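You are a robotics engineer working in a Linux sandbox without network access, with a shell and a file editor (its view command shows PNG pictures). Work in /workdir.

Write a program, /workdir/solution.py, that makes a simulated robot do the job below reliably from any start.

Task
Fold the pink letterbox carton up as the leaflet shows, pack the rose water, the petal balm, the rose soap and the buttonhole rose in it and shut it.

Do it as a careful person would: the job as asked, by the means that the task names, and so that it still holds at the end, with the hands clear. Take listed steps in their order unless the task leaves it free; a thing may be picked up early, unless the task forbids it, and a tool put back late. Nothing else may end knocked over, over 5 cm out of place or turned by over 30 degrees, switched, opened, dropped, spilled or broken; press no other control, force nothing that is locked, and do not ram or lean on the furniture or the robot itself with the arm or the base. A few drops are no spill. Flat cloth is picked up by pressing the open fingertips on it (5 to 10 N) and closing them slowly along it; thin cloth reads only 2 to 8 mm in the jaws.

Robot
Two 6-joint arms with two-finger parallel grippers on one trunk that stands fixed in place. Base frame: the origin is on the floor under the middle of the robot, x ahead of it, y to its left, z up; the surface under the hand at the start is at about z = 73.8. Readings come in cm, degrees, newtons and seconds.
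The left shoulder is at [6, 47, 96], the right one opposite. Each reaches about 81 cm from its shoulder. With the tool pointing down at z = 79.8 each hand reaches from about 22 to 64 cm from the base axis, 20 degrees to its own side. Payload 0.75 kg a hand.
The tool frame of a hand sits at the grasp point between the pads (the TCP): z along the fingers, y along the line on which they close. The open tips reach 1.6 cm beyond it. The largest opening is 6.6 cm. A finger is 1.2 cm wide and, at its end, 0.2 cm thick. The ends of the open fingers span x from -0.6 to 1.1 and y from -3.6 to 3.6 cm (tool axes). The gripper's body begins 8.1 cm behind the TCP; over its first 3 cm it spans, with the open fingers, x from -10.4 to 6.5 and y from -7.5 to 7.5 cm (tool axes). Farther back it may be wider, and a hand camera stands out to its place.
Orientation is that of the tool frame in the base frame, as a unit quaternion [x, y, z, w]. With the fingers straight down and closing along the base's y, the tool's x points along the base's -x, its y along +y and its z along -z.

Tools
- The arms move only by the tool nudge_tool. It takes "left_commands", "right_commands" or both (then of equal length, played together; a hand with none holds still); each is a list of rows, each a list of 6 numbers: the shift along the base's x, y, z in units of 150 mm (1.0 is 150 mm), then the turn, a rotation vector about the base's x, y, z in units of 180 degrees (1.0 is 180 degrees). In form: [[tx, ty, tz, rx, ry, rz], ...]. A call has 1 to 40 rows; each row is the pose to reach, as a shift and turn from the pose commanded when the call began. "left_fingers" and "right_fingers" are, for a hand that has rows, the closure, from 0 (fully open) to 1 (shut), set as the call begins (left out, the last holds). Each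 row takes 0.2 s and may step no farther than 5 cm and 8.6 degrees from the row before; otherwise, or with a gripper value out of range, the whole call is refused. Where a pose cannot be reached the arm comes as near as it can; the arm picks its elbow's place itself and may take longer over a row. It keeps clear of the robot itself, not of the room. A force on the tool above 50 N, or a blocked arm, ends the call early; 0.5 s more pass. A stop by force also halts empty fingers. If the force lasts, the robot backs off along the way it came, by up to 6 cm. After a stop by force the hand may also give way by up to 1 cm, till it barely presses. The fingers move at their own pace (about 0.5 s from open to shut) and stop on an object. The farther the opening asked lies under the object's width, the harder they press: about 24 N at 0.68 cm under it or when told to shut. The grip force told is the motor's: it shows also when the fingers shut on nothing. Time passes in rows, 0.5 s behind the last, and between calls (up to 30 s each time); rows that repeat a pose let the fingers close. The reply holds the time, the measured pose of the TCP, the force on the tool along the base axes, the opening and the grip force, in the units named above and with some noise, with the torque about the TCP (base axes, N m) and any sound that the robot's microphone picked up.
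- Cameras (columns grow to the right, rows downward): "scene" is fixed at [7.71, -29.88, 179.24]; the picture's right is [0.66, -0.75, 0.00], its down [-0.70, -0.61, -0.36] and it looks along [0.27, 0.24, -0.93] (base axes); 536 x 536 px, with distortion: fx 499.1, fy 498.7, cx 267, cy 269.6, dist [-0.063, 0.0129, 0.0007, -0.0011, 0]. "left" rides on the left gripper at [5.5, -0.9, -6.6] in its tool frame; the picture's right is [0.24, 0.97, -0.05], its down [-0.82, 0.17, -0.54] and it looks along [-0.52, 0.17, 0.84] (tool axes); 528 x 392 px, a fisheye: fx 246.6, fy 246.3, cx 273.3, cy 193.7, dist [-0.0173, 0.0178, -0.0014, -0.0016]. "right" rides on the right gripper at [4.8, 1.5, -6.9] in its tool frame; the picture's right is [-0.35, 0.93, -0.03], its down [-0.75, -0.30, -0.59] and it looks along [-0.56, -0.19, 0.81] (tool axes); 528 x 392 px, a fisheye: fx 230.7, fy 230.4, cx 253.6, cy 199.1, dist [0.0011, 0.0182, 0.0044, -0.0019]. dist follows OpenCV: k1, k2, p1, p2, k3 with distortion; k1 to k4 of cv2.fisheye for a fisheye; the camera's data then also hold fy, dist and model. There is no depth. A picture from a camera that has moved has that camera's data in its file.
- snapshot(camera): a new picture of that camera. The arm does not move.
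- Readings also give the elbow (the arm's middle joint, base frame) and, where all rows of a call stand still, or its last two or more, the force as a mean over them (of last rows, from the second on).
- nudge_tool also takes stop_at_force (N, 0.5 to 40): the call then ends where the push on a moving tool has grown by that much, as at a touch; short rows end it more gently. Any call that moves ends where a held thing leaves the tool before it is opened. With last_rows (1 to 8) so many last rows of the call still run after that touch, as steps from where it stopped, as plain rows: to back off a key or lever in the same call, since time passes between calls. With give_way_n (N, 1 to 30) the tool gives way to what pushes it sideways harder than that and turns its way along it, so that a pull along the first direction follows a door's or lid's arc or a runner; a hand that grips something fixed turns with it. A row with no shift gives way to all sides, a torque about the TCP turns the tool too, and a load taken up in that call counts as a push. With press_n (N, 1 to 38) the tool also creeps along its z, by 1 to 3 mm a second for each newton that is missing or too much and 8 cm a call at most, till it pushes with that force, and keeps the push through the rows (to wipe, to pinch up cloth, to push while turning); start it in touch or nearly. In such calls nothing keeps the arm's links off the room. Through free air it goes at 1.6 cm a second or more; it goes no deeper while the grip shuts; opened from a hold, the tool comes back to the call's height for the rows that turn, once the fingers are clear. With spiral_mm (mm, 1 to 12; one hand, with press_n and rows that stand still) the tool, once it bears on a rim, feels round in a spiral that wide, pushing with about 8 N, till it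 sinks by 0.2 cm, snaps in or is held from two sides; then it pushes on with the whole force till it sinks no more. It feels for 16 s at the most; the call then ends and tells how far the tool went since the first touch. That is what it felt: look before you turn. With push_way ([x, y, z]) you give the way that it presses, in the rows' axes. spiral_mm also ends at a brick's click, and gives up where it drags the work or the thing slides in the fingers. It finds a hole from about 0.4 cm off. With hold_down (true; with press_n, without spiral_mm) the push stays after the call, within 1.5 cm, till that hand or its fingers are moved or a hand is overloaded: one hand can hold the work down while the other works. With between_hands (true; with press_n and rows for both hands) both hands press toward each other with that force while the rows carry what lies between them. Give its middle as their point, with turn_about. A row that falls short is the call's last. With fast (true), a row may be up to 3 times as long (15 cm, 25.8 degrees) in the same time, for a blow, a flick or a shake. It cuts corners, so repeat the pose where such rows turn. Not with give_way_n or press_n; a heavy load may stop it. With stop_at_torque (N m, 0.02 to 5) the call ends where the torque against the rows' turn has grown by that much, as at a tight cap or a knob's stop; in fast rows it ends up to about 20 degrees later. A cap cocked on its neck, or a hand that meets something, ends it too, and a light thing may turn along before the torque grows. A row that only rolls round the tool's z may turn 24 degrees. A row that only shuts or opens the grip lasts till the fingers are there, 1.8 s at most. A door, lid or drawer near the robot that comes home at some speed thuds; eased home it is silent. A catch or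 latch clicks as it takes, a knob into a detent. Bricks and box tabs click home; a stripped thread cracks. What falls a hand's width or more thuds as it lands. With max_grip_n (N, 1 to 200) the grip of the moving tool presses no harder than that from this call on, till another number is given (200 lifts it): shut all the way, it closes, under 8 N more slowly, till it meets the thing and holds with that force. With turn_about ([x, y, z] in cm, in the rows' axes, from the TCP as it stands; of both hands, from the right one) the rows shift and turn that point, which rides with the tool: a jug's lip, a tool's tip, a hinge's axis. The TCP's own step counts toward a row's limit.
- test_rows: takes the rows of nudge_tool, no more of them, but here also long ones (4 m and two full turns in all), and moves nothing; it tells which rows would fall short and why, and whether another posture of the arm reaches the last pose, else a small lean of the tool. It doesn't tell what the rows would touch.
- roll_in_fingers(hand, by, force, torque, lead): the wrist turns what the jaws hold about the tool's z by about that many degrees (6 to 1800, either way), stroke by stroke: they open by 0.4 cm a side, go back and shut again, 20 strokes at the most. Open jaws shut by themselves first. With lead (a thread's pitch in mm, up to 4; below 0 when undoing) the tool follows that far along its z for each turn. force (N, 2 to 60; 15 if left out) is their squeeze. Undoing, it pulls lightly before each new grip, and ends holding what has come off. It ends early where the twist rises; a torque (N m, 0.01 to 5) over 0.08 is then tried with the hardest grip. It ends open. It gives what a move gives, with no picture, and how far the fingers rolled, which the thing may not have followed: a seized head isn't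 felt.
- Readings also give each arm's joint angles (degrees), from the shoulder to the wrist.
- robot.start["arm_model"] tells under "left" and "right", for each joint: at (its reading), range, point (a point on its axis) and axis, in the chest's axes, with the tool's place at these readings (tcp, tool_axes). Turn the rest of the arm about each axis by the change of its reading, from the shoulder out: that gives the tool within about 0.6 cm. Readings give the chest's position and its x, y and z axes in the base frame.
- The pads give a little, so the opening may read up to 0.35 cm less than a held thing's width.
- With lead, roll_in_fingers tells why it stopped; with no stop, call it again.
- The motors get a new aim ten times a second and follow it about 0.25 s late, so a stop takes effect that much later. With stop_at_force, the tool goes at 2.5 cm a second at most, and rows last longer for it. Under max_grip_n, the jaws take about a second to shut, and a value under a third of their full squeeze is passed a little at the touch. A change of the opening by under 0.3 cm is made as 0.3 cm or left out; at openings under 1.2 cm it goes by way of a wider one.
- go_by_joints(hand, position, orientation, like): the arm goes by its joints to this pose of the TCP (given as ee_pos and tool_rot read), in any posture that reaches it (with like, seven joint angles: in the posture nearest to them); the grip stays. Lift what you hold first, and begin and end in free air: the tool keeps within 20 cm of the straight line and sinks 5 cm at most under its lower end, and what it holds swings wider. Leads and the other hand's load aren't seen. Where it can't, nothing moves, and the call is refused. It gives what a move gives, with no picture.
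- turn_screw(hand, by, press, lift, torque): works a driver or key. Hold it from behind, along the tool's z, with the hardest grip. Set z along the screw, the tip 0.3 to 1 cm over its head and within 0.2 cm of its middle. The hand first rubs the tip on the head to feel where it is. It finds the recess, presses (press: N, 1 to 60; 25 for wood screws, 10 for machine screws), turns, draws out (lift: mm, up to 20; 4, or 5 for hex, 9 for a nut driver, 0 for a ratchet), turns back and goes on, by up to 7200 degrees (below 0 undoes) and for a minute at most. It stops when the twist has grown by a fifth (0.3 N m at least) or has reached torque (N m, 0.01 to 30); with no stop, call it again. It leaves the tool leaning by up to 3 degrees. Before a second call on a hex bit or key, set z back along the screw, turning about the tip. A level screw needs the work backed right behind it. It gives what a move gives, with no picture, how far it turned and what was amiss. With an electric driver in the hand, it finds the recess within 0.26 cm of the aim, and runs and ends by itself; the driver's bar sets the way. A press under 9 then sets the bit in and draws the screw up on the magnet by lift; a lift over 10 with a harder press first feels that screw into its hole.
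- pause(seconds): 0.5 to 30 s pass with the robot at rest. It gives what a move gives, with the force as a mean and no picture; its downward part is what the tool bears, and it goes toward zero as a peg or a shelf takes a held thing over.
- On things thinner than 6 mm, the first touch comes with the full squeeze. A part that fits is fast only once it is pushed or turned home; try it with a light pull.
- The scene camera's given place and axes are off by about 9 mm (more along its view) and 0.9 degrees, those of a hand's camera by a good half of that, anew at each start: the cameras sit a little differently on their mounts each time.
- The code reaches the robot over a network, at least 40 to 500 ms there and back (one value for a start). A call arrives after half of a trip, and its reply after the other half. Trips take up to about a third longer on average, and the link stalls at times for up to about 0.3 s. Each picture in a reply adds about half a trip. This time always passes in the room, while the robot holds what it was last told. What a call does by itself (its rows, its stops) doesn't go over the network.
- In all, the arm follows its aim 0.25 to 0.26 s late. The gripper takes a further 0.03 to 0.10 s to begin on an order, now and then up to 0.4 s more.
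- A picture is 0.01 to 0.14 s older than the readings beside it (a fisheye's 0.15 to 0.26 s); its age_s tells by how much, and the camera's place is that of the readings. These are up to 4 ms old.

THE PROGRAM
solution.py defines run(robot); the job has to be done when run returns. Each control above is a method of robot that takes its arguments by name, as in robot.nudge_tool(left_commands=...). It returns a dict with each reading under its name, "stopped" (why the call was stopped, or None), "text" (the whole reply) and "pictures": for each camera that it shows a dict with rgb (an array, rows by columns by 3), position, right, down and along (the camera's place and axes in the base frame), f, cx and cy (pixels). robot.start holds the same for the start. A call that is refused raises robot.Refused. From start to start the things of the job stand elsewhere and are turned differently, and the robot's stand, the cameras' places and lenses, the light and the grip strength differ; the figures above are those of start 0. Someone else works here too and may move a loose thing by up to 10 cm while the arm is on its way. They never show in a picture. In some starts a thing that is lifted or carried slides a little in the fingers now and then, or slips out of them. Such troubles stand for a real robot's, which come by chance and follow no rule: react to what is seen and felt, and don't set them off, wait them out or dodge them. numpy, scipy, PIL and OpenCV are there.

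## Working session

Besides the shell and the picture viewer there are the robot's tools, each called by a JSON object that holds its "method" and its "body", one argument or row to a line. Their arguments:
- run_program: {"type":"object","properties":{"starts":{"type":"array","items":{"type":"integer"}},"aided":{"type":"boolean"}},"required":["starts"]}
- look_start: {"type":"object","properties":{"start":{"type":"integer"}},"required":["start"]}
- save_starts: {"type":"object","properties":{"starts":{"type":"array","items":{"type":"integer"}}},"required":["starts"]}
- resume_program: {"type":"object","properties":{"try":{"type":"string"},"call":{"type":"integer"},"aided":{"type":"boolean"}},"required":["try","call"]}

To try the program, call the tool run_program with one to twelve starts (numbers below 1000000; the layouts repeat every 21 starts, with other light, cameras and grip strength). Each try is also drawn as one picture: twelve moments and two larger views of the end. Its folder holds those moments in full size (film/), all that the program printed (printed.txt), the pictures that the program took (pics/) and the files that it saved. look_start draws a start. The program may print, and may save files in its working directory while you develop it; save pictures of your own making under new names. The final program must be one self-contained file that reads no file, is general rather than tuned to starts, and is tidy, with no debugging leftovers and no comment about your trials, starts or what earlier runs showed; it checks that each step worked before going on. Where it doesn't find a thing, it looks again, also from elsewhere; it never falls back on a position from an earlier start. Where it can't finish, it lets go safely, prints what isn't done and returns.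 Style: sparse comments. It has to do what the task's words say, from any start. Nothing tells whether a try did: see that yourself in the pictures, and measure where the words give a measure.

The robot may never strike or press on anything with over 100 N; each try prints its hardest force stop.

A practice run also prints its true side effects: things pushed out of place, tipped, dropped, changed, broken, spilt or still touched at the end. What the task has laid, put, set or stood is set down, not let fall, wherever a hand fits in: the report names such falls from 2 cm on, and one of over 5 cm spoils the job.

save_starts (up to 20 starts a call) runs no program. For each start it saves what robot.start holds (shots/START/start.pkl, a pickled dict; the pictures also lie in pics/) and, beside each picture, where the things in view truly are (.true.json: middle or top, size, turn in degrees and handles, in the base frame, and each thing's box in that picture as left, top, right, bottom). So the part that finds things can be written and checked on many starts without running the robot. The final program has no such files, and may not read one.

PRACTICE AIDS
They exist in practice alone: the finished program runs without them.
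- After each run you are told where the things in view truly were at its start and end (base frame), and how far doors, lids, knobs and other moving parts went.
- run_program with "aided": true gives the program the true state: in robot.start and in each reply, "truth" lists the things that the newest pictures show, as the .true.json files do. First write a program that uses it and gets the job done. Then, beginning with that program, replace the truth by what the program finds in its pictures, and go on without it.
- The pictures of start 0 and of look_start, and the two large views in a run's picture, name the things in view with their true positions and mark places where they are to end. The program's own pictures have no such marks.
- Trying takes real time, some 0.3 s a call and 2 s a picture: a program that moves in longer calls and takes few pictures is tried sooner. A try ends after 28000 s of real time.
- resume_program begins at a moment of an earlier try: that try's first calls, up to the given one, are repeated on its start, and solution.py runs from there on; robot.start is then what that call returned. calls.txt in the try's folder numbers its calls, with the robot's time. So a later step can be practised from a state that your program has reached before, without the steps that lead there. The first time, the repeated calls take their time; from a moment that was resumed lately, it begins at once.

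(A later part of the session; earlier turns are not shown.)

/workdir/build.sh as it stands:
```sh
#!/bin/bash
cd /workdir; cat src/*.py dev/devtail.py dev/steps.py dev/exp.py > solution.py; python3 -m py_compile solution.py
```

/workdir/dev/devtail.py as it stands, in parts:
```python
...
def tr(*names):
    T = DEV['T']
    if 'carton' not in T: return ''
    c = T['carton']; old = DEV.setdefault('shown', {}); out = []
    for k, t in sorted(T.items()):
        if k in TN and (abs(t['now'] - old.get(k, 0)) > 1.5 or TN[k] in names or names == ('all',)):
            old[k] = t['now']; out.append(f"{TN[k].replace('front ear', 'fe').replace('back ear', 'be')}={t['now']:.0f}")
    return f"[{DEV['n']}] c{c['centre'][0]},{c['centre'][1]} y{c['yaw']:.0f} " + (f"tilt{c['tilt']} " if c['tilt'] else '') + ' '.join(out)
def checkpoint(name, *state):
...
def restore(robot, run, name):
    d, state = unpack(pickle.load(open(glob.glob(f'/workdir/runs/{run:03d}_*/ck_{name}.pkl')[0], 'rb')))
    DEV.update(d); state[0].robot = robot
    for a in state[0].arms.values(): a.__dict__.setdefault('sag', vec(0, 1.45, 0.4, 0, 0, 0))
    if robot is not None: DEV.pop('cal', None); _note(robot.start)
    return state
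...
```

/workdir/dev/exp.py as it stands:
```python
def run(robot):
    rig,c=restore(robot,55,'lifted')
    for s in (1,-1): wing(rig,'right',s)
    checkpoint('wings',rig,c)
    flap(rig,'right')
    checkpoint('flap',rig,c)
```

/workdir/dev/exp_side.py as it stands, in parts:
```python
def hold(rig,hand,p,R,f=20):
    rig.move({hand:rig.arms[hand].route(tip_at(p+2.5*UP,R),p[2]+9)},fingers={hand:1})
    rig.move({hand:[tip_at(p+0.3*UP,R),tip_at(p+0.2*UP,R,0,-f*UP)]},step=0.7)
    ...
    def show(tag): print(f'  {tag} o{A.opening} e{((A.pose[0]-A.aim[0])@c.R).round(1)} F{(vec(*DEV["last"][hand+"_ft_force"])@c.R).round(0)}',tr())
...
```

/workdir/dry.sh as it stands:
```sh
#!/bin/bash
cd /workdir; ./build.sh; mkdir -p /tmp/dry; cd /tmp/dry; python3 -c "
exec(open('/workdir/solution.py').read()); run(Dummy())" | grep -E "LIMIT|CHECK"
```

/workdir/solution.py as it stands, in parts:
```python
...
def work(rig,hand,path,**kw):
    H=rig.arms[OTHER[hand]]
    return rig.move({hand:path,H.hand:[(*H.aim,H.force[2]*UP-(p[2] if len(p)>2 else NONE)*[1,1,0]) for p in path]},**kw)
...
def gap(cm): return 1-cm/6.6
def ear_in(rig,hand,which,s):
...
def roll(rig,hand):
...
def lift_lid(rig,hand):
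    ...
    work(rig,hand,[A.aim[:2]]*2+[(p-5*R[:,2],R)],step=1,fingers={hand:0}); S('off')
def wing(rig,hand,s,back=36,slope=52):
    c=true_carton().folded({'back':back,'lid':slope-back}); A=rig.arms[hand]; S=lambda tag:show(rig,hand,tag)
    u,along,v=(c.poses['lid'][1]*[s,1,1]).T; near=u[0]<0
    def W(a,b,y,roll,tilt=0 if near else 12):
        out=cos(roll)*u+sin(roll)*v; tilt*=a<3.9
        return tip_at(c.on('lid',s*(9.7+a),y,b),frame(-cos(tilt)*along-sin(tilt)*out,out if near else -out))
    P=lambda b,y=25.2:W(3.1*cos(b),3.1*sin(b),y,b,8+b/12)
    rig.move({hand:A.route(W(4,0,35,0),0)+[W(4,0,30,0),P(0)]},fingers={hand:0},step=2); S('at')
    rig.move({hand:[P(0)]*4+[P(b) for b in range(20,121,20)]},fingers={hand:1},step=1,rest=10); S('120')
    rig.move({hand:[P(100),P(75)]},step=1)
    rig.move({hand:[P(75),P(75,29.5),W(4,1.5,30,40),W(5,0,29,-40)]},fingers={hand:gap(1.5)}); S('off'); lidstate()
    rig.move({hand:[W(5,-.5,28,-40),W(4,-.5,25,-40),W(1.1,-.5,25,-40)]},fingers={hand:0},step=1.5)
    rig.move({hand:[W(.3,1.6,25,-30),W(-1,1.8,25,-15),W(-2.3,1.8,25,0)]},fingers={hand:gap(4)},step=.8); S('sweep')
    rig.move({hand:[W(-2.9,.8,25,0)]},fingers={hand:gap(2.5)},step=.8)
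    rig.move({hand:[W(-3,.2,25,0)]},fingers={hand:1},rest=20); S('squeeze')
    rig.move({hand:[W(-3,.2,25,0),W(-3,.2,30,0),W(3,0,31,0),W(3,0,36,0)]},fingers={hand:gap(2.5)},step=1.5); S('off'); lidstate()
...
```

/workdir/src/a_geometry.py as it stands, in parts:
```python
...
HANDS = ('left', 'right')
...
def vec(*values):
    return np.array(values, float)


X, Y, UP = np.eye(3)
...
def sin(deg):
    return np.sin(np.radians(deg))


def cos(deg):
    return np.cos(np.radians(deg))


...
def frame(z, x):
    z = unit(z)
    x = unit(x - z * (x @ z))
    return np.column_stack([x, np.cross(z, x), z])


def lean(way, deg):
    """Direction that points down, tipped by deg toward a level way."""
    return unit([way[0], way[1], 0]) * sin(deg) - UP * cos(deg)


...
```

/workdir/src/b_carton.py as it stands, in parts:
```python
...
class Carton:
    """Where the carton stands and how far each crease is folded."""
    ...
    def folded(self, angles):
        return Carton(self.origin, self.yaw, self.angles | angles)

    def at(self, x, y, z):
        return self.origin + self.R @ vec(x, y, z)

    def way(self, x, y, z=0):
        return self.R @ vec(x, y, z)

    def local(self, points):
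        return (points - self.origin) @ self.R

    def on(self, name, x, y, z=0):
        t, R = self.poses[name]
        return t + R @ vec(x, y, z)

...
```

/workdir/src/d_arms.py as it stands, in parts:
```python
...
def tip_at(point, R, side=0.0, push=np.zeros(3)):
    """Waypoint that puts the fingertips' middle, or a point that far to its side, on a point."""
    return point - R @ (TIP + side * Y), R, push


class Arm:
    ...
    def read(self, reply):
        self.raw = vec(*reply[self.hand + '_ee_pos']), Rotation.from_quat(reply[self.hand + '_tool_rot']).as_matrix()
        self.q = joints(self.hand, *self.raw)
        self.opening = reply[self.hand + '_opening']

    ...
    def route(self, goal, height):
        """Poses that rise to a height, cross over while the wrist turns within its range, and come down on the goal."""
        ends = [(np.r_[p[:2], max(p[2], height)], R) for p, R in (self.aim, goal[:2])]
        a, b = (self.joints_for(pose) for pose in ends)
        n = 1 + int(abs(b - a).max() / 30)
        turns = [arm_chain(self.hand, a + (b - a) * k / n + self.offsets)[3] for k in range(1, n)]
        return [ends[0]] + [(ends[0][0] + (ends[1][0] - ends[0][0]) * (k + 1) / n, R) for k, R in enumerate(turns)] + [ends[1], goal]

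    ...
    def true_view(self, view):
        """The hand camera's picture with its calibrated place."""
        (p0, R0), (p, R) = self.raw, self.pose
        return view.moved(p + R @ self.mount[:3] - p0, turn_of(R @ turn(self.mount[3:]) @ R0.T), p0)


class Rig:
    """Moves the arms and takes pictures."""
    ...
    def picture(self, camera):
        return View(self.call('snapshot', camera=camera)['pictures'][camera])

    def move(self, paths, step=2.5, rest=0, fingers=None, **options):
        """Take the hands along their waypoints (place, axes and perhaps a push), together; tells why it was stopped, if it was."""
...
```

```bash
cd /workdir && cat src/c_blank.py src/e_calibrate.py dev/lib.py && ls runs | tail -10 && ls runs/057_start14 runs/057_start14/film
```

```text
# ---------------------------------------------------------------- finding the flat blank

def robot_mask(view):
    """Where the picture shows the black robot or nothing."""
    red = cv2.blur(view.rgb[..., 0], (3, 3))
    dark = (red < 0.3 * np.percentile(red, 97)).astype(np.uint8)
    size = 11 if view.fisheye else 5
    return cv2.dilate(cv2.morphologyEx(dark, cv2.MORPH_OPEN, np.ones((size, size))), np.ones((size - 2, size - 2)))


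def find_blank(view, table):
    """Coarse pose of the blank, by matching its outline with a top view of the table."""
    xs, ys = np.arange(-10, 100, 0.5), np.arange(-85, 85, 0.5)
    ground = np.stack([*np.meshgrid(xs, ys), np.full((len(ys), len(xs)), table)], -1)
    pixels = view.project(ground)
    top = np.log(sample(cv2.GaussianBlur(view.rgb, (0, 0), 1), pixels) + 12)
    seen = cv2.erode(1 - sample(robot_mask(view), pixels, 1, True), np.ones((7, 7)))
    tone = cv2.GaussianBlur(top @ np.float32([1, -2, 1.6]), (0, 0), 1)
    slope = np.dstack([cv2.Sobel(tone, cv2.CV_32F, 1, 0), cv2.Sobel(tone, cv2.CV_32F, 0, 1)])
    slope *= (seen / np.maximum(np.linalg.norm(slope, axis=2), 0.6))[..., None]
    best = (-1, None)
    for yaw in range(0, 360, 2):
        R = rot(UP, yaw)
        cell = np.round(2 * EDGE_AT[~EDGE_CREASE] @ R.T).astype(int) + 72
        pattern = np.zeros((145, 145, 2), np.float32)
        np.add.at(pattern, (cell[:, 1], cell[:, 0]), -(EDGE_OUT[~EDGE_CREASE] @ R.T)[:, :2])
        _, score, _, (i, j) = cv2.minMaxLoc(cv2.matchTemplate(slope, pattern, cv2.TM_CCORR) / len(cell))
        if score > best[0]:
            best = (score, Carton((xs[i + 72], ys[j + 72], table), yaw))
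    return best


def fit_camera(view, carton, about, start=np.zeros(6), spans=(30, 30, 20, 12, 8, 5, 3, 3)):
    """Shift and turn of the camera that lay the flat blank's outline on the picture, its information and its support."""
    tone = cv2.GaussianBlur(view.rgb @ np.float32([0.3, 0, 0.7]), (0, 0), 0.7)
    mask = robot_mask(view)
    P, N, _ = (a[~EDGE_CREASE] for a in carton.edges())
    prior = np.diag(np.repeat([1.5, 4.0], 3) ** -2.0)
    x = start.copy()
    for span in spans:
        cam = view.moved(x[:3], x[3:], about)
        Q = P + UP * HALF * np.where(((cam.p - P) * N).sum(1) > 0, -1, 1)[:, None]
        uv = cam.project(Q)
        n = (cam.project(Q + 0.05 * np.cross(UP, N)) - uv)[:, ::-1] * [1, -1]
        n /= np.linalg.norm(n, axis=1, keepdims=True) + 1e-9
        n *= np.sign(((cam.project(Q + 0.05 * N) - uv) * n).sum(1))[:, None]
        s = np.arange(-span - 1, span + 1.01, 0.5)
        line = uv[:, None] + s[:, None] * n[:, None]
        profile, hidden = sample(tone, line), sample(mask, line, 1, True) > 0
        drop = (profile[:, :-4] - profile[:, 4:]) * ~(hidden[:, :-4] | hidden[:, 4:])
        k = (drop * np.exp(-0.5 * (s[2:-2] / span) ** 2)).argmax(1).clip(1, len(s) - 6)
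        a, b, c = (drop[np.arange(len(k)), k + j] for j in (-1, 0, 1))
        found = uv + n * (s[k + 2] + 0.5 * np.clip(0.5 * (a - c) / np.minimum(a - 2 * b + c, -1e-3), -1, 1))[:, None]
        ok = b > 0.07 * np.percentile(tone, 97)

        def miss(x):
            return ((view.moved(x[:3], x[3:], about).project(Q[ok]) - found[ok]) * n[ok]).sum(1)

        for _ in range(3):
            r = miss(x)
            J = np.stack([(miss(x + 1e-3 * e) - r) / 1e-3 for e in np.eye(6)], 1)
            w = 1 / (max(0.6, span / 5) ** 2 + r * r)
            information = J.T @ (J * w[:, None]) + prior
            x = x - np.linalg.solve(information, J.T @ (w * r) + prior @ x)
    visible = ~hidden[:, len(s) // 2]
    return x, information, (abs(miss(x)) < 1.5).sum() / max(visible.sum(), 100)


# ---------------------------------------------------------------- calibration

def hand_axes(hand, p, z, roll=0):
    """Tool axes with the fingers along z; at roll 0 the hand camera is on the shoulder's side."""
    return frame(z, rot(UP, roll) @ ((shoulder(hand) - p) * [1, 1, 0]))


def parked(hand):
    return vec(30, 45 * SIDE[hand], 106), DOWN


def survey_poses(hand, carton):
    middle = carton.at(0, 6, 0)
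    for ahead, aside, height, out, across, roll in (
            (-2, 10, 22, 10, 0, 0), (-8, 10, 13, -10, 20, 60), (2, 8, 12, 15, 25, 110), (-6, -4, 12, 38, 5, 70),
            (4, 0, 13, 40, -15, 10), (-8, -2, 11, 30, -25, -50), (0, 6, 12, 25, -20, -110), (2, 16, 13, -5, -15, -70),
            (-8, 6, 10, 20, 15, -40), (-4, 12, 9, 5, -25, 30)):
        p = middle + vec(ahead, aside * SIDE[hand], height)
        p[0] = max(p[0], 32)
        way = unit((p - shoulder(hand)) * [1, 1, 0])
        R = hand_axes(hand, p, rot(way, across * SIDE[hand]) @ lean(way, out), roll * SIDE[hand])
        yield p - way * max(0, stretch(hand, p, R) - 57), R


def solve_calibration(rig, blank, sights):
    """Fit both arms' offsets, their cameras' mounts and the blank's place to the camera poses seen against the blank."""
    def apply(x):
        for k, arm in enumerate(rig.arms.values()):
            arm.offsets, arm.shift, arm.mount = np.split(x[4 + 15 * k:19 + 15 * k], [6, 9])
        return Carton(blank.origin + x[:3], blank.yaw + x[3])

    def misses(x):
        carton, rows = apply(x), []
        for hand, q, tool_p, tool_R, weight in sights:
            arm = rig.arms[hand]
            _, _, p, R = arm_chain(hand, q + arm.offsets)
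            shift = p + arm.shift + R @ arm.mount[:3] - carton.at(*tool_p)
            rows.append(weight @ np.r_[shift, turn_of(R @ turn(arm.mount[3:]) @ (carton.R @ tool_R).T)])
        return np.r_[np.concatenate(rows), x / spread]

    spread = np.r_[[5] * 4, ([0.5, 0.5, 0.5, 3, 3, 3] + [0.4] * 3 + [0.7] * 3 + [0.5] * 3) * 2]
    fit = least_squares(misses, np.zeros(34), loss='soft_l1')
    print(fit.x[:4], fit.x[4:19], fit.x[19:], np.linalg.norm(fit.fun[:-34].reshape(-1, 6), axis=1).round(1), sep='\n')  # dev
    return apply(fit.x)


def calibrate(rig):
    """Find the blank and calibrate the arms and all three cameras against it."""
    for hand in HANDS:
        rig.go(hand, parked(hand))
    scene = rig.picture('scene')
    score, blank = find_blank(scene, 74.2)
    if score < 0.25:
        raise Failed('the flat carton is not to be seen')
    x, _, _ = fit_camera(scene, blank, blank.origin, spans=(8, 8, 5, 3, 3))
    scene = scene.moved(x[:3], x[3:], blank.origin)
    sights, carton = [], blank
    for hand, arm in rig.arms.items():
        for k, pose in enumerate(survey_poses(hand, blank)):
            rig.move({hand: pose}, step=4, rest=1)
            view = rig.picture(hand)
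            guess = arm.true_view(view)
            R = guess.R @ view.R.T
            start = np.r_[guess.p - R @ (view.p - arm.raw[0]) - arm.raw[0], turn_of(R)]
            x, information, support = fit_camera(view, carton, arm.raw[0], start)
            for nudge in np.r_[np.eye(6)[:2], -np.eye(6)[:2]] * 2.5:
                if support < 0.7:
                    x, information, support = max((x, information, support), fit_camera(view, carton, arm.raw[0], start + nudge),
                                                  key=lambda fit: fit[2])
            DEV.setdefault('cal', []).append((hand, view, arm.raw, arm.sent, arm.going.copy(), x, support, arm.opening))  # dev
            if support > 0.6:
                weight = np.linalg.cholesky(np.linalg.inv(np.linalg.inv(information) + np.diag(np.repeat([0.06, 0.15], 3) ** 2))).T
                sights.append((hand, arm.q, carton.local(arm.raw[0] + x[:3]), carton.R.T @ turn(x[3:]) @ arm.raw[1], weight))
            if sights and k in (0, 2, 5, 9):
                carton = solve_calibration(rig, blank, sights)
        rig.move({hand: parked(hand)}, step=4)
    rig.scene = scene.moved(carton.origin - blank.origin, UP * (carton.yaw - blank.yaw), blank.origin)
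    return carton


import glob as _g
for _f in sorted(_g.glob('/workdir/src/*.py')): exec(compile(open(_f).read(),_f,'exec'))
from util import loadpic,truths,start,save,grid,lastrun,pickle,json,glob,os
def overlay(view,carton,scale=1,col=(0,255,0)):
    im=cv2.resize(view.rgb.astype(np.uint8),None,fx=scale,fy=scale,interpolation=cv2.INTER_CUBIC)
    for p in (view.project(carton.edges()[0])+0.5)*scale-0.5:
        if abs(p).max()<5000: cv2.circle(im,(int(round(p[0])),int(round(p[1]))),0 if scale==1 else 1,col,-1)
    return im
exec(open('/workdir/dev/devtail.py').read())

def log(run):
    f=open(glob.glob(f'/workdir/runs/{run:03d}_*/log.pkl')[0] if isinstance(run,int) else f'/workdir/runs/{run}/log.pkl','rb'); out=[]
    while True:
        try: out.append(pickle.load(f))
        except EOFError: return out
048_start14
049_start14
050_start14
051_start14
052_start14
053_start14
054_start14
055_start14
056_start14
057_start14
runs/057_start14:
calls.txt
ck_flap.pkl
ck_wings.pkl
film
film.png
log.pkl
printed.txt
solution.py

runs/057_start14/film:
00_388s.png
01_388s.png
02_413s.png
03_413s.png
04_413s.png
05_439s.png
06_439s.png
07_466s.png
08_466s.png
09_466s.png
10_488s.png
11_488s.png
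```

View /workdir/start0/pics/000_scene.png

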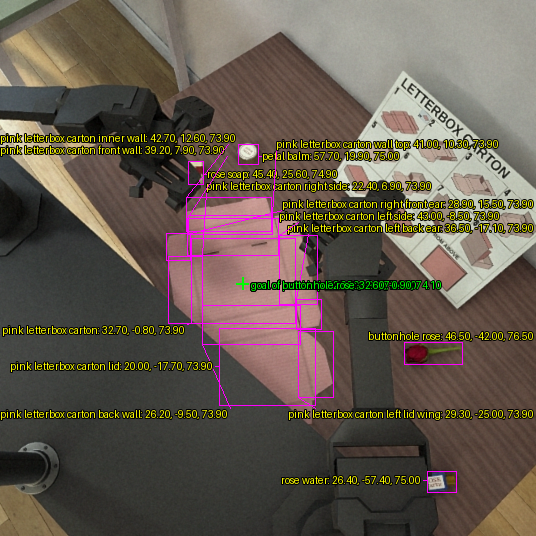

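View /workdir/v/rect.png

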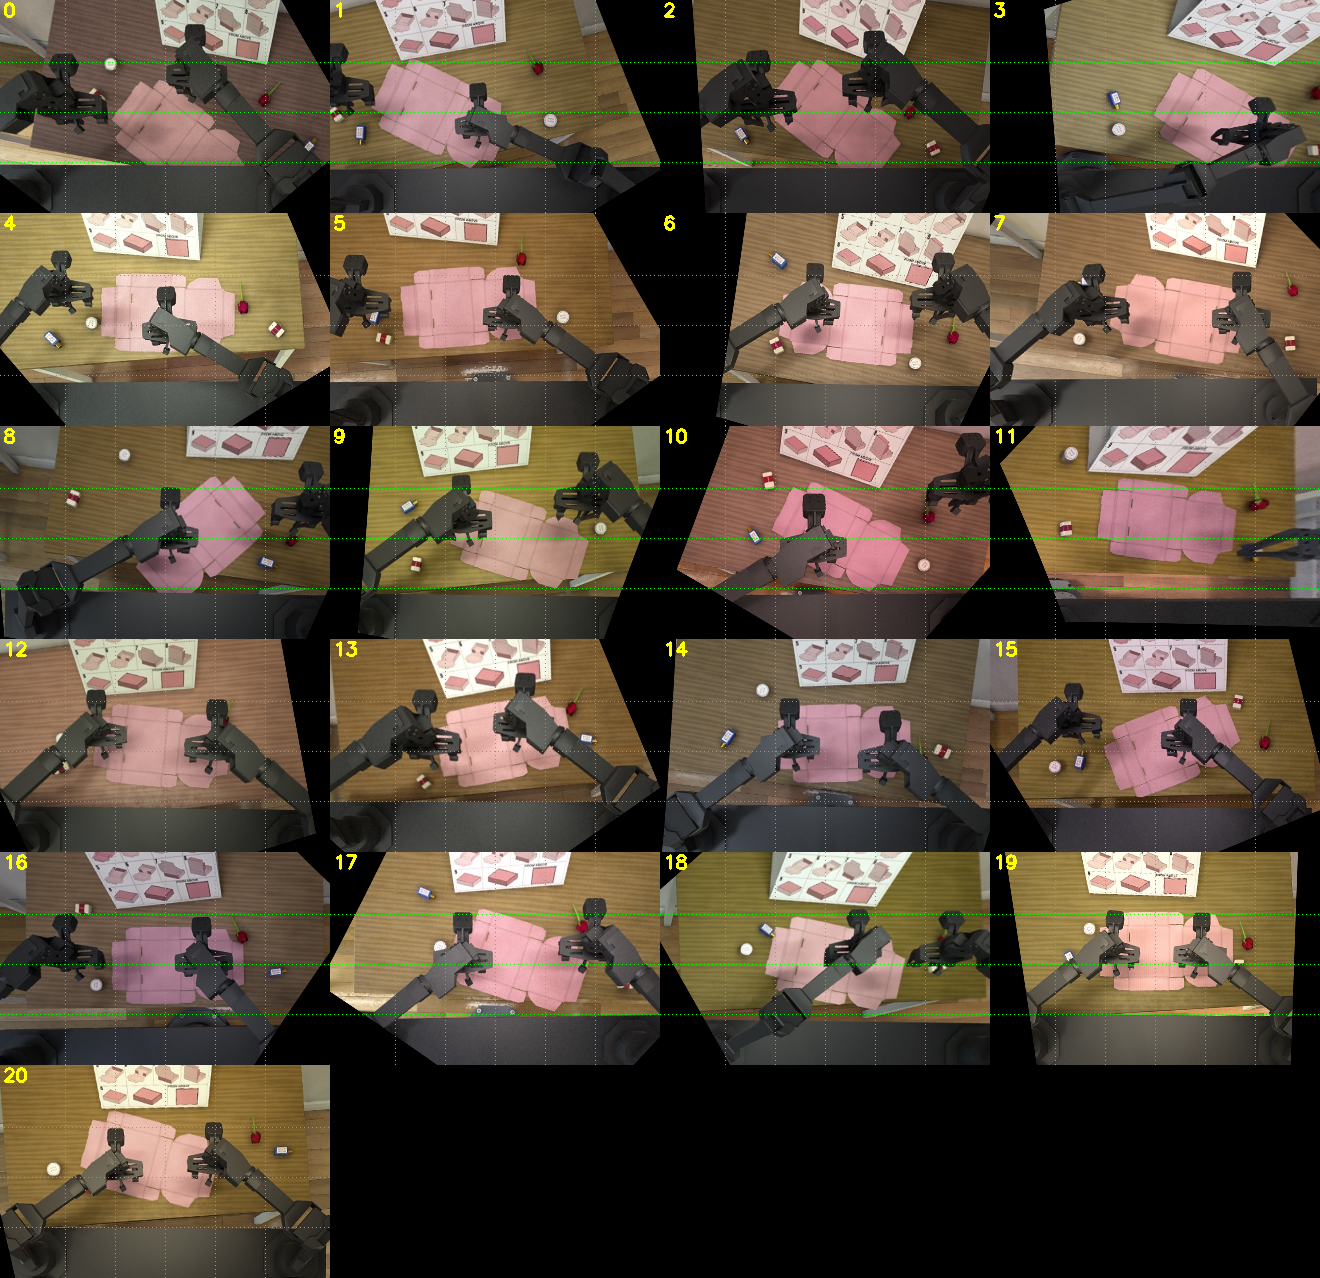

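View /workdir/runs/057_start14/film.png

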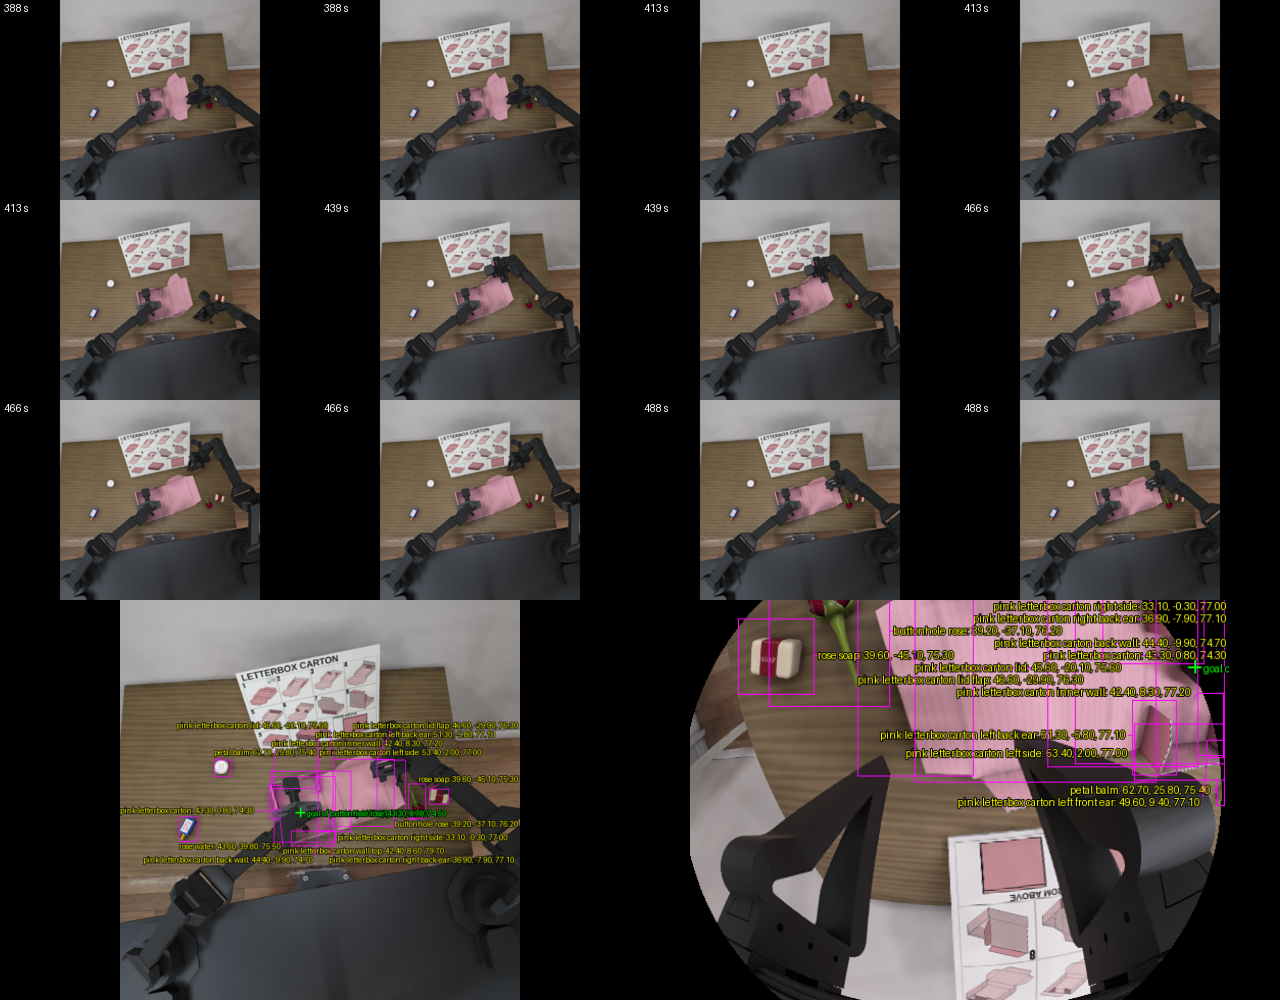

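```bash
cd /workdir && cat runs/055_start14/printed.txt | cut -c1-170; echo; cat runs/057_start14/printed.txt | cut -c1-170; python3 -c "
import json
d=json.load(open('shots/14/pics/000_scene.true.json'))
for t in (d if isinstance(d,list) else d.get('things',d)):
    print(str(t)[:330])
" | head -30
```

```text
  lift o2.04 e[-0.1 -0.4  0.9] F[-1.  2. -2.] [138] c42.7,0.3 y-177 back=4 inner=99 be-=96 flap=4
  rest o5.95 e[-0.   0.1 -0. ] F[2. 0. 3.] [139] c42.7,0.3 y-178 back=-0 flap=1
    hinge None end [28.57  2.75]
  under o5.95 e[-0.2  0.1  0.5] F[-8. -1. -3.] [140] c42.7,0.3 y-178 lid=32
    hinge [13.45  0.75] end [25.16 10.55]
  pinch o0.19 e[-0.1  0.2  0.1] F[ 6.  8. -1.] [141] c42.7,0.4 y-177 lid=84
    hinge [13.47  0.45] end [14.27 15.65]
  50 o0.19 e[-0.1  0.1 -0.2] F[ 7.  9. -9.] [142] c42.7,0.4 y-177 back=50 lid=37
    hinge [11.57  4.15] end [12.27 19.45]
  86 o0.19 e[-0.1  0.2 -0.1] F[ 12.  17. -12.] [143] c42.7,0.4 y-178 back=86 lid=21 flap=-14
    hinge [8.57 5.35] end [ 4.27 20.05]
  down o0.19 e[-0.  -0.1 -0.1] F[-12.  -9.  -9.] [144] c42.6,0.3 y-178 back=45 lid=14 flap=0
    hinge [11.83  3.85] end [19.63 17.05]
  off o6.6 e[0.  0.  0.5] F[-0. -0. -6.] [145] c42.6,0.3 y-178 back=37
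    hinge None end [19.33 16.95]
CHECKPOINT lifted call 145
  LIMIT 146 right reach 40.7 lo [  23.  -18.  107.   32.   22. -173.] hi [ 42.   0. 136.  44.  64.   9.]
  at o6.6 e[-0.1 -0.   0.3] F[4. 4. 2.] [147] c42.6,0.3 y-178 
    hinge None end None
  LIMIT 148 right reach 43.9 lo [  37.   -3.   98.   13.   22. -173.] hi [ 46.  17. 135.  44.  64. -36.]
  120 o0.19 e[0.1 0.  0. ] F[ 9.  5. -0.] [149] c42.6,0.4 y-178 lid=23 wing+=119
  off o1.49 e[-0.1 -0.   0.7] F[-6. -5. -0.] [151] c42.7,0.4 y-178 wing+=64
    hinge None end None
  sweep o4.01 e[ 0.4 -0.1  0. ] F[10.  3. -1.] [153] c42.7,0.4 y-177 lid=31 wing+=128
  sweep o2.52 e[ 0.3 -0.3  0.2] F[9. 1. 2.] [154] c42.8,0.4 y-177 lid=34 wing+=144
  squeeze o0.74 e[0.  0.1 0.1] F[-0. -0.  4.] [155] c42.8,0.4 y-177 wing+=172
  off o2.62 e[0.1 0.  0.6] F[-0. -1. -6.] [156] c42.8,0.4 y-177 back=35
    hinge None end [20.07 16.35]
  LIMIT 157 right reach 60.6 lo [ 14. -13.  13.  33.  65.   4.] hi [ 23.  68. 119.  36. 110.  21.]
  at o6.6 e[ 2.4  0.9 -0.5] F[8. 3. 1.] [157] c42.8,0.4 y-177 
    hinge None end [20.07 16.35]
  LIMIT 158 right reach 60.6 lo [ 19.  31.  13.  14.  63. -95.] hi [ 30.  68.  71.  35. 106.  20.]
  120 o0.19 e[-1.   1.5 -0.5] F[-20.  -4.  -3.] [159] c42.7,0.5 y-177 back=66 wing-=116 lid=-15 flap=-7
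  LIMIT 161 right reach 59.9 lo [ 19.  46.  29.  18.  87. -92.] hi [ 27.  55.  37.  31.  94. -50.]
  off o1.49 e[ 0.6  0.3 -0.2] F[-1. -1.  2.] [161] c42.8,0.6 y-176 back=32 wing-=64 lid=-10 flap=-3
    hinge None end None
  LIMIT 162 right reach 59.6 lo [  17.   39.   32.   31.   69. -133.] hi [ 21.  51.  65.  33.  87. -99.]
  sweep o3.98 e[-0.5  0.4  0.4] F[-13.  -2.  -0.] [163] c42.8,0.6 y-176 back=21 wing-=131 lid=19
  LIMIT 164 right reach 51.1 lo [  23.   31.   76.   34.   63. -174.] hi [  23.   32.   78.   35.   64. -173.]
  sweep o2.47 e[-0.1  0.1  0.1] F[-13.  -4.  -2.] [164] c42.8,0.6 y-176 wing-=69 lid=4
  LIMIT 165 right reach 50.3 lo [  22.   31.   79.   35.   63. -175.] hi [  22.   31.   79.   35.   63. -175.]
  squeeze o0.0 e[-0.1  0.1  0.1] F[-12.  -3.  -1.] [165] c42.8,0.6 y-177 
  LIMIT 166 right reach 57.3 lo [  13.   26.   49.   31.   63. -175.] hi [  22.   41.   79.   35.   88. -168.]
  off o2.5 e[-0.  0.  0.] F[ 0. -0. -4.] [166] c42.8,0.6 y-177 back=31
    hinge None end [25.41 11.35]
CHECKPOINT wings call 166

  at o6.6 e[-0.1  0.   0.2] F[-2.  1.  4.] [146] c42.6,0.3 y-178 
  120 o0.19 e[ 0.1 -0.2  0.1] F[ 8.  3. -1.] [148] c42.6,0.3 y-178 lid=25 wing+=119
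  off o1.49 e[ 0.  -0.1  0.1] F[-2.  1.  3.] [151] c42.7,0.4 y-178 back=35 wing+=64
    hinge None end [20.18 16.35]
  sweep o4.01 e[ 0.5 -0.3 -0. ] F[13.  2.  1.] [153] c43.4,0.9 y-173 lid=32 wing+=113
  squeeze o0.36 e[-0.   0.3  0.1] F[1. 2. 5.] [155] c43.5,1.0 y-173 wing+=172
  off o2.47 e[0.  0.  0.6] F[-0. -1. -5.] [156] c43.5,1.0 y-173 back=28 wing+=100
    hinge None end [22.1  14.75]
  LIMIT 157 right reach 60.6 lo [ 11. -12.  13.  37.  62. -10.] hi [ 17.  70. 127.  45.  99.  14.]
  at o6.6 e[ 2.   0.5 -0.3] F[9. 0. 1.] [157] c43.5,1.0 y-173 
  LIMIT 158 right reach 60.6 lo [  17.   34.   13.   20.   61. -104.] hi [ 27.  70.  69.  39. 101.  13.]
  120 o0.19 e[-0.8  1.3 -0.3] F[-21.  -2.  -2.] [159] c43.3,0.9 y-174 back=55 wing-=117 lid=-7 flap=-7
  LIMIT 160 right reach 59.7 lo [ 24.  39.  31.  20.  65. -98.] hi [ 27.  57.  65.  24.  91. -57.]
  LIMIT 161 right reach 60.2 lo [ 14.  51.  23.  24.  89. -58.] hi [24. 62. 31. 38. 95. 50.]
  off o1.49 e[ 1.1  0.2 -0.3] F[1. 1. 2.] [162] c43.4,1.0 y-173 back=33 wing-=64 flap=-3
    hinge None end [24.6  12.45]
  LIMIT 163 right reach 60.0 lo [14. 56. 27. 38. 81. 41.] hi [17. 61. 38. 46. 90. 48.]
  sweep o4.03 e[-0.6  0.6  0.2] F[-23.  -2.   1.] [164] c43.3,0.9 y-174 back=19 wing-=132 lid=20
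  squeeze o0.0 e[-0.1  0.  -0. ] F[-16.  -4.  -2.] [166] c43.3,0.8 y-174 wing-=73 lid=8
  LIMIT 167 right reach 60.6 lo [10. 45. 13. 38. 87.  2.] hi [ 18.  67.  52.  41. 112.  14.]
  off o2.5 e[ 4.1  0.4 -1.4] F[ 1.  0. -4.] [167] c43.3,0.8 y-174 back=25
    hinge None end [25.75 10.65]
CHECKPOINT wings call 167
  LIMIT 168 right reach 60.6 lo [  4.  15.  13.  40.  64. -39.] hi [ 17.  61. 101.  60. 112.  14.]
  low o6.6 e[-0.   0.1  0.1] F[ 3. -1.  3.] [168] c43.3,0.8 y-174 back=13 lid=-6
    hinge [13.28  1.25] end [28.47  3.25]
  118 o0.0 e[ 0.  -0.1  0. ] F[9. 5. 3.] [169] c43.3,0.8 y-174 
    hinge [13.38  0.95] end [28.57  1.95]
  130 o5.5 e[ 0.1 -0.  -0.1] F[-7. -4. -4.] [170] c43.3,0.8 y-174 
    hinge [13.38  0.85] end [28.67  1.95]
  170 o5.5 e[ 0.   0.1 -0.2] F[-10.  -6.  -3.] [171] c43.3,0.8 y-174 back=7 lid=-3
    hinge [13.38  0.75] end [28.67  1.75]
  off o5.5 e[-0.  -0.1  0.2] F[ 1.  0. -4.] [172] c43.3,0.8 y-174 
    hinge [13.38  0.85] end [28.67  1.95]
CHECKPOINT flap call 172
{'name': 'pink letterbox carton', 'centre': [42.5, 0.4, 74.3], 'size': [20.3, 16.3, 0.3], 'yaw': -178.0, 'tilt': 0, 'foot_top_z': [74.2, 74.5], 'box': [208, 240, 288, 331]}
{'name': 'rose water', 'centre': [43.6, 39.8, 75.5], 'size': [7.7, 3.4, 2.7], 'yaw': 146.0, 'tilt': 0, 'foot_top_z': [74.2, 76.9], 'box': [79, 290, 104, 323]}
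{'name': 'pink letterbox carton inside', 'top': [42.5, 0.3, 74.5], 'size': [17.6, 12.6], 'yaw': -178.0}
{'name': 'petal balm', 'centre': [62.7, 25.8, 75.4], 'size': [5.1, 5.1, 2.4], 'yaw': -16.0, 'tilt': 0, 'foot_top_z': [74.2, 76.6], 'box': [126, 214, 148, 236]}
{'name': 'rose soap', 'centre': [39.6, -45.1, 75.3], 'size': [6.0, 3.9, 2.1], 'yaw': 66.0, 'tilt': 0, 'foot_top_z': [74.2, 76.3], 'box': [414, 253, 440, 273]}
{'name': 'buttonhole rose', 'centre': [39.2, -37.1, 76.2], 'size': [4.0, 11.8, 4.5], 'yaw': 78.0, 'tilt': 105, 'foot_top_z': [73.4, 78.9], 'box': [386, 246, 408, 278]}
{'name': 'pink letterbox carton right front ear', 'centre': [29.3, 10.7, 74.3], 'handles': [[29.6, 13.0, 74.3]], 'moves': 'turns', 'axis': [1.0, 0.04, 0.0], 'pivot': [29.3, 7.8, 74.3], 'now': -0.0, 'shut_open': [90.0, 0.0], 'box': [200, 332, 228, 355]}
{'name': 'pink letterbox carton front wall', 'centre': [42.1, 11.2, 74.3], 'moves': 'turns', 'axis': [1.0, 0.04, 0.0], 'pivot': [42.2, 8.6, 74.3], 'now': -0.0, 'shut_open': [90.0, 0.0], 'box': [193, 252, 223, 336]}
{'name': 'pink letterbox carton wall top', 'centre': [42.0, 14.2, 74.3], 'moves': 'turns', 'axis': [1.0, 0.04, 0.0], 'pivot': [42.0, 13.9, 74.3], 'now': -0.0, 'shut_open': [90.0, 0.0]}
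{'name': 'pink letterbox carton right side', 'centre': [29.7, 0.0, 74.3], 'moves': 'turns', 'axis': [-0.04, 1.0, 0.0], 'pivot': [32.3, 0.1, 74.3], 'now': 0.0, 'shut_open': [90.0, 0.0], 'box': [224, 317, 291, 352]}
{'name': 'pink letterbox carton inner wall', 'centre': [41.9, 17.2, 74.3], 'handles': [[41.8, 19.0, 74.3]], 'moves': 'turns', 'axis': [1.0, 0.04, 0.0], 'pivot': [42.0, 14.6, 74.3], 'now': -0.0, 'shut_open': [90.0, 0.0], 'box': [166, 262, 199, 338]}
{'name': 'pink letterbox carton right back ear', 'centre': [30.1, -10.8, 74.3], 'handles': [[30.6, -13.0, 74.3]], 'moves': 'turns', 'axis': [-1.0, -0.04, 0.0], 'pivot': [29.9, -7.8, 74.3], 'now': 0.0, 'shut_open': [90.0, 0.0], 'box': [287, 313, 314, 337]}
{'name': 'pink letterbox carton right lid wing', 'centre': [31.5, -21.4, 74.3], 'handles': [[29.9, -22.7, 74.3]], 'moves': 'turns', 'axis': [-0.04, 1.0, 0.0], 'pivot': [33.5, -21.0, 74.3], 'now': 0.0, 'shut_open': [90.0, 0.0], 'box': [319, 308, 364, 324]}
{'name': 'pink letterbox carton back wall', 'centre': [42.9, -10.4, 74.3], 'moves': 'turns', 'axis': [-1.0, -0.04, 0.0], 'pivot': [42.8, -7.7, 74.3], 'now': -0.0, 'shut_open': [90.0, 0.0], 'box': [270, 236, 304, 317]}
{'name': 'pink letterbox carton lid', 'centre': [43.2, -20.7, 74.3], 'moves': 'turns', 'axis': [-1.0, -0.04, 0.0], 'pivot': [42.9, -13.0, 74.3], 'now': 0.0, 'shut_open': [90.0, 0.0], 'box': [291, 231, 357, 298]}
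{'name': 'pink letterbox carton left front ear', 'centre': [54.9, 11.6, 74.3], 'handles': [[53.7, 13.9, 74.3]], 'moves': 'turns', 'axis': [1.0, 0.04, 0.0], 'pivot': [55.1, 8.7, 74.3], 'now': -0.0, 'shut_open': [90.0, 0.0], 'box': [195, 234, 209, 254]}
```

```bash
cd /workdir
python3 - <<'EOF'
s=open('dev/steps.py').read()
s=s[:s.index('def wing(')]
s+='''
def look(rig,*cams):
    for cam in cams:
        v=rig.picture(cam)
        v=rig.arms[cam].true_view(v) if cam in HANDS else v
        if cam=='scene': v.p,v.R=rig.scene.p,rig.scene.R
    return true_carton()
def drag(rig,hand,goal):
    c=true_carton(); A=rig.arms[hand]; p,R=A.aim
    rig.move({hand:[(p,R)]*2},fingers={hand:1},max_grip_n=200)
    rig.move({hand:(goal.at(*c.local(p)),goal.R@c.R.T@R)},step=.4,rest=2); show(rig,hand,'dragged')
def tuck(rig,hand,name,near=1):
    A=rig.arms[hand]; S=lambda tag:show(rig,hand,tag)
    s=1 if name[-1]=='+' else -1
    o,u,along,cam=(vec(6.6*near,28.7,0),Y,near*X,CAM) if name=='flap' else (vec(9.7*s,25.1,0),s*X,Y,s*near)
    def W(r,b,roll,back=0,tilt=0,side=0):
        out=lambda a:cos(a)*u+sin(a)*UP
        t,R=c.poses['lid']; M=frame(-cos(tilt)*along-sin(tilt)*out(roll),cam*out(roll))
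        return tip_at(t+R@(o+r*out(b)+back*along),R@M,side*np.sign(M[:,1]@out(roll+90)))
    P=lambda b,r=3.1:W(r,b,b,0,8+b/12)
    c=look(rig,'scene')
    rig.move({hand:A.route(W(3.6,0,0,9,8),0)+[W(3.6,0,0,5,8),P(0)]},fingers={hand:0},step=2); S('at')
    rig.move({hand:[P(0)]*4+[P(b) for b in range(25,126,25)]},fingers={hand:1},step=1,rest=15); S('125')
    rig.move({hand:[P(100),P(75)]},step=1)
    rig.move({hand:[P(75),W(6.5,70,70,2,10),W(7,40,30,2,5)]},fingers={hand:gap(2)}); S('off')
    c=look(rig,'scene',hand); print(tr('back','lid',name))
    rig.move({hand:[W(6,25,-15,2,0,3.3),W(4.5,40,-15,0,0,3.3)]},fingers={hand:0},step=1.5)
    rig.move({hand:[W(3.2,b,-15,0,0,3.3) for b in (70,90,110,130,150)]},step=.8); S('sweep')
    rig.move({hand:[W(3,165,0,0,0,1)]},fingers={hand:gap(2)},step=.8)
    rig.move({hand:[W(3,176,0)]},fingers={hand:1},rest=20); S('squeeze')
    rig.move({hand:[W(3,176,0),W(3,176,0,9)]},fingers={hand:gap(3)},step=1.5); S('off')
'''
open('dev/steps.py','w').write(s)
open('dev/exp.py','w').write('''CAM=1
def run(robot):
    rig,c=restore(robot,53,'rolled')
    L=rig.arms['left']
    rig.move({'left':(*L.aim,-20*UP)},rest=5,max_grip_n=10); show(rig,'left','press')
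    goal=Carton((42.5,-1,c.origin[2]),168)
    drag(rig,'left',goal)
    if isinstance(robot,Dummy):
        global true_carton
        true_carton=lambda:goal.folded({'back':36,'lid':20})
    rig.move({'left':(*L.aim,-15*UP)})
    for s in (1,-1): ear_in(rig,'right','back',s)
    rig.move({'right':(rig.arms['right'].aim[0]+vec(0,-12,12),rig.arms['right'].aim[1])})
    rig.move({'left':[L.aim]*2})
    rig.move({'left':[L.aim]*2+[(L.aim[0]+7*UP,L.aim[1])]},fingers={'left':gap(2.5)})
    c=true_carton()
    hold(rig,'left',c.at(0,0,0),frame(lean(c.way(-.4,1),22),c.way(1,0)),30)
    checkpoint('held',rig,c)
    lift_lid(rig,'right')
    checkpoint('lifted',rig,c)
    for n in ('flap','wing+','wing-'):
        tuck(rig,'right',n)
        checkpoint(n,rig,c)
''')
s=open('dev/devtail.py').read()
s+='''_picture = Rig.picture
Rig.picture = lambda self, camera: self.scene if isinstance(self.robot, Dummy) else _picture(self, camera)
'''
open('dev/devtail.py','w').write(s)
EOF
./dry.sh; sed -i 's/^CAM=1/CAM=-1/' dev/exp.py; ./dry.sh | sed -n '/lifted/,/flap/p'
```

```text
CHECKPOINT held call 133
CHECKPOINT lifted call 143
CHECKPOINT flap call 154
CHECKPOINT wing+ call 165
CHECKPOINT wing- call 175
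CHECKPOINT lifted call 143
  LIMIT 148 right reach 42.4 lo [  78.   15.  102.  -88.   84. -176.] hi [ 81.  42. 136. -73. 104. 178.]
  LIMIT 152 right reach 31.8 lo [  81.   17.  128.  -87.   93. -173.] hi [ 86.  26. 135. -82.  95. 179.]
CHECKPOINT flap call 156
```

```bash
cd /workdir && cat >> dev/steps.py <<'EOF'
def flap(rig,hand,near=1):
    c=look(rig,'scene'); A=rig.arms[hand]; S=lambda tag:show(rig,hand,tag)
    a0,l0=c.angles['back'],c.angles['back']+c.angles['lid']
    def G(a,l,t,slope,d=2.7,side=0,out=0):
        R=frame(c.way(0,-cos(slope),-sin(slope)),c.way(near,0))
        return tip_at(c.folded({'back':a,'lid':l-a,'flap':t}).on('flap',0,28.7+d,-out),R,side*np.sign(R[:,1]@c.way(0,-sin(slope),cos(slope))))
    rig.move({hand:A.route(G(a0,l0,0,l0,9),0)+[G(a0,l0,0,l0)]},fingers={hand:0},step=2); S('at')
    rig.move({hand:[A.aim]*4+[G(30,45,30,75),G(28,38,65,103),G(26,33,95,128)]},fingers={hand:1},step=1); S('95')
    rig.move({hand:[G(26,33,100,128,3,-1.5)]},fingers={hand:gap(3)},step=.8)
    rig.move({hand:[G(26,33,120,128,3.2,-1.5),G(26,33,138,128,3.2,-1.5)]},step=.7,rest=15); S('138')
    rig.move({hand:[G(26,33,110,128,3.2,-1.5),G(26,33,70,120,3.2,-1.5),G(26,38,70,110,9,-1.5),G(a0,l0,30,l0,10)]},step=1.5); S('off')
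    c=look(rig,'scene',hand); print(tr('back','lid','flap'))
    a,l=c.angles['back'],c.angles['back']+c.angles['lid']
    rig.move({hand:[G(a,l,35,l-10,5,3.3)]},fingers={hand:0},step=1.5)
    rig.move({hand:[G(a,l,t,l-10,3.1,3.3) for t in (70,90,110,130,150)]},step=.8); S('sweep')
    rig.move({hand:[G(a,l,165,l,3.2,1)]},fingers={hand:gap(2)},step=.8)
    rig.move({hand:[G(a,l,176,l,3.2)]},fingers={hand:1},rest=4); S('squeeze')
    H=lambda a,l,F=0:(*G(a,l,176,l,3.2)[:2],F*UP)
    work(rig,hand,[H(a,85),H(50,90,4),H(70,100,5),H(88,112,8)],step=.8,rest=10); S('88')
    work(rig,hand,[H(60,90),H(48,70),H(45,65)],step=1.5); S('down')
    p,R=A.aim
    rig.move({hand:[A.aim]*2+[(p-8*R[:,2],R)]},fingers={hand:gap(4)},step=1.5); S('off')
    c=look(rig,'scene',hand); print(tr('back','lid','flap'))
EOF
python3 - <<'EOF'
s=open('/workdir/dev/exp.py').read().replace('CAM=-1','CAM=1').replace("('flap','wing+','wing-')","('wing+','wing-')")+"    flap(rig,'right')\n    checkpoint('flap',rig,c)\n"
open('/workdir/dev/exp.py','w').write(s)
EOF
./dry.sh
```

```text
CHECKPOINT held call 133
CHECKPOINT lifted call 143
CHECKPOINT wing+ call 153
CHECKPOINT wing- call 163
  LIMIT 173 right reach 60.6 lo [ 29.  10.  13. -11.  40.  15.] hi [ 53.  63. 116.  39. 124.  64.]
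  LIMIT 174 right reach 60.6 lo [32.  9. 13. -9. 45. 30.] hi [ 51.  60. 110.  26. 121.  64.]
CHECKPOINT flap call 175
```

```bash
cd /workdir && sed -i "s/.on('flap',0,28.7+d,-out),R,side/.on('flap',3*near,28.7+d,-out),R,side/; s/H=lambda a,l,F=0:(\*G(a,l,176,l,3.2)/H=lambda a,l,F=0:(*G(a,l,176,min(l,92),3.2)/; s/H(70,100,5),H(88,112,8)/H(70,98,5),H(87,105,8)/" dev/steps.py && ./dry.sh
```

```text
CHECKPOINT held call 133
CHECKPOINT lifted call 143
CHECKPOINT wing+ call 153
CHECKPOINT wing- call 163
CHECKPOINT flap call 175
```

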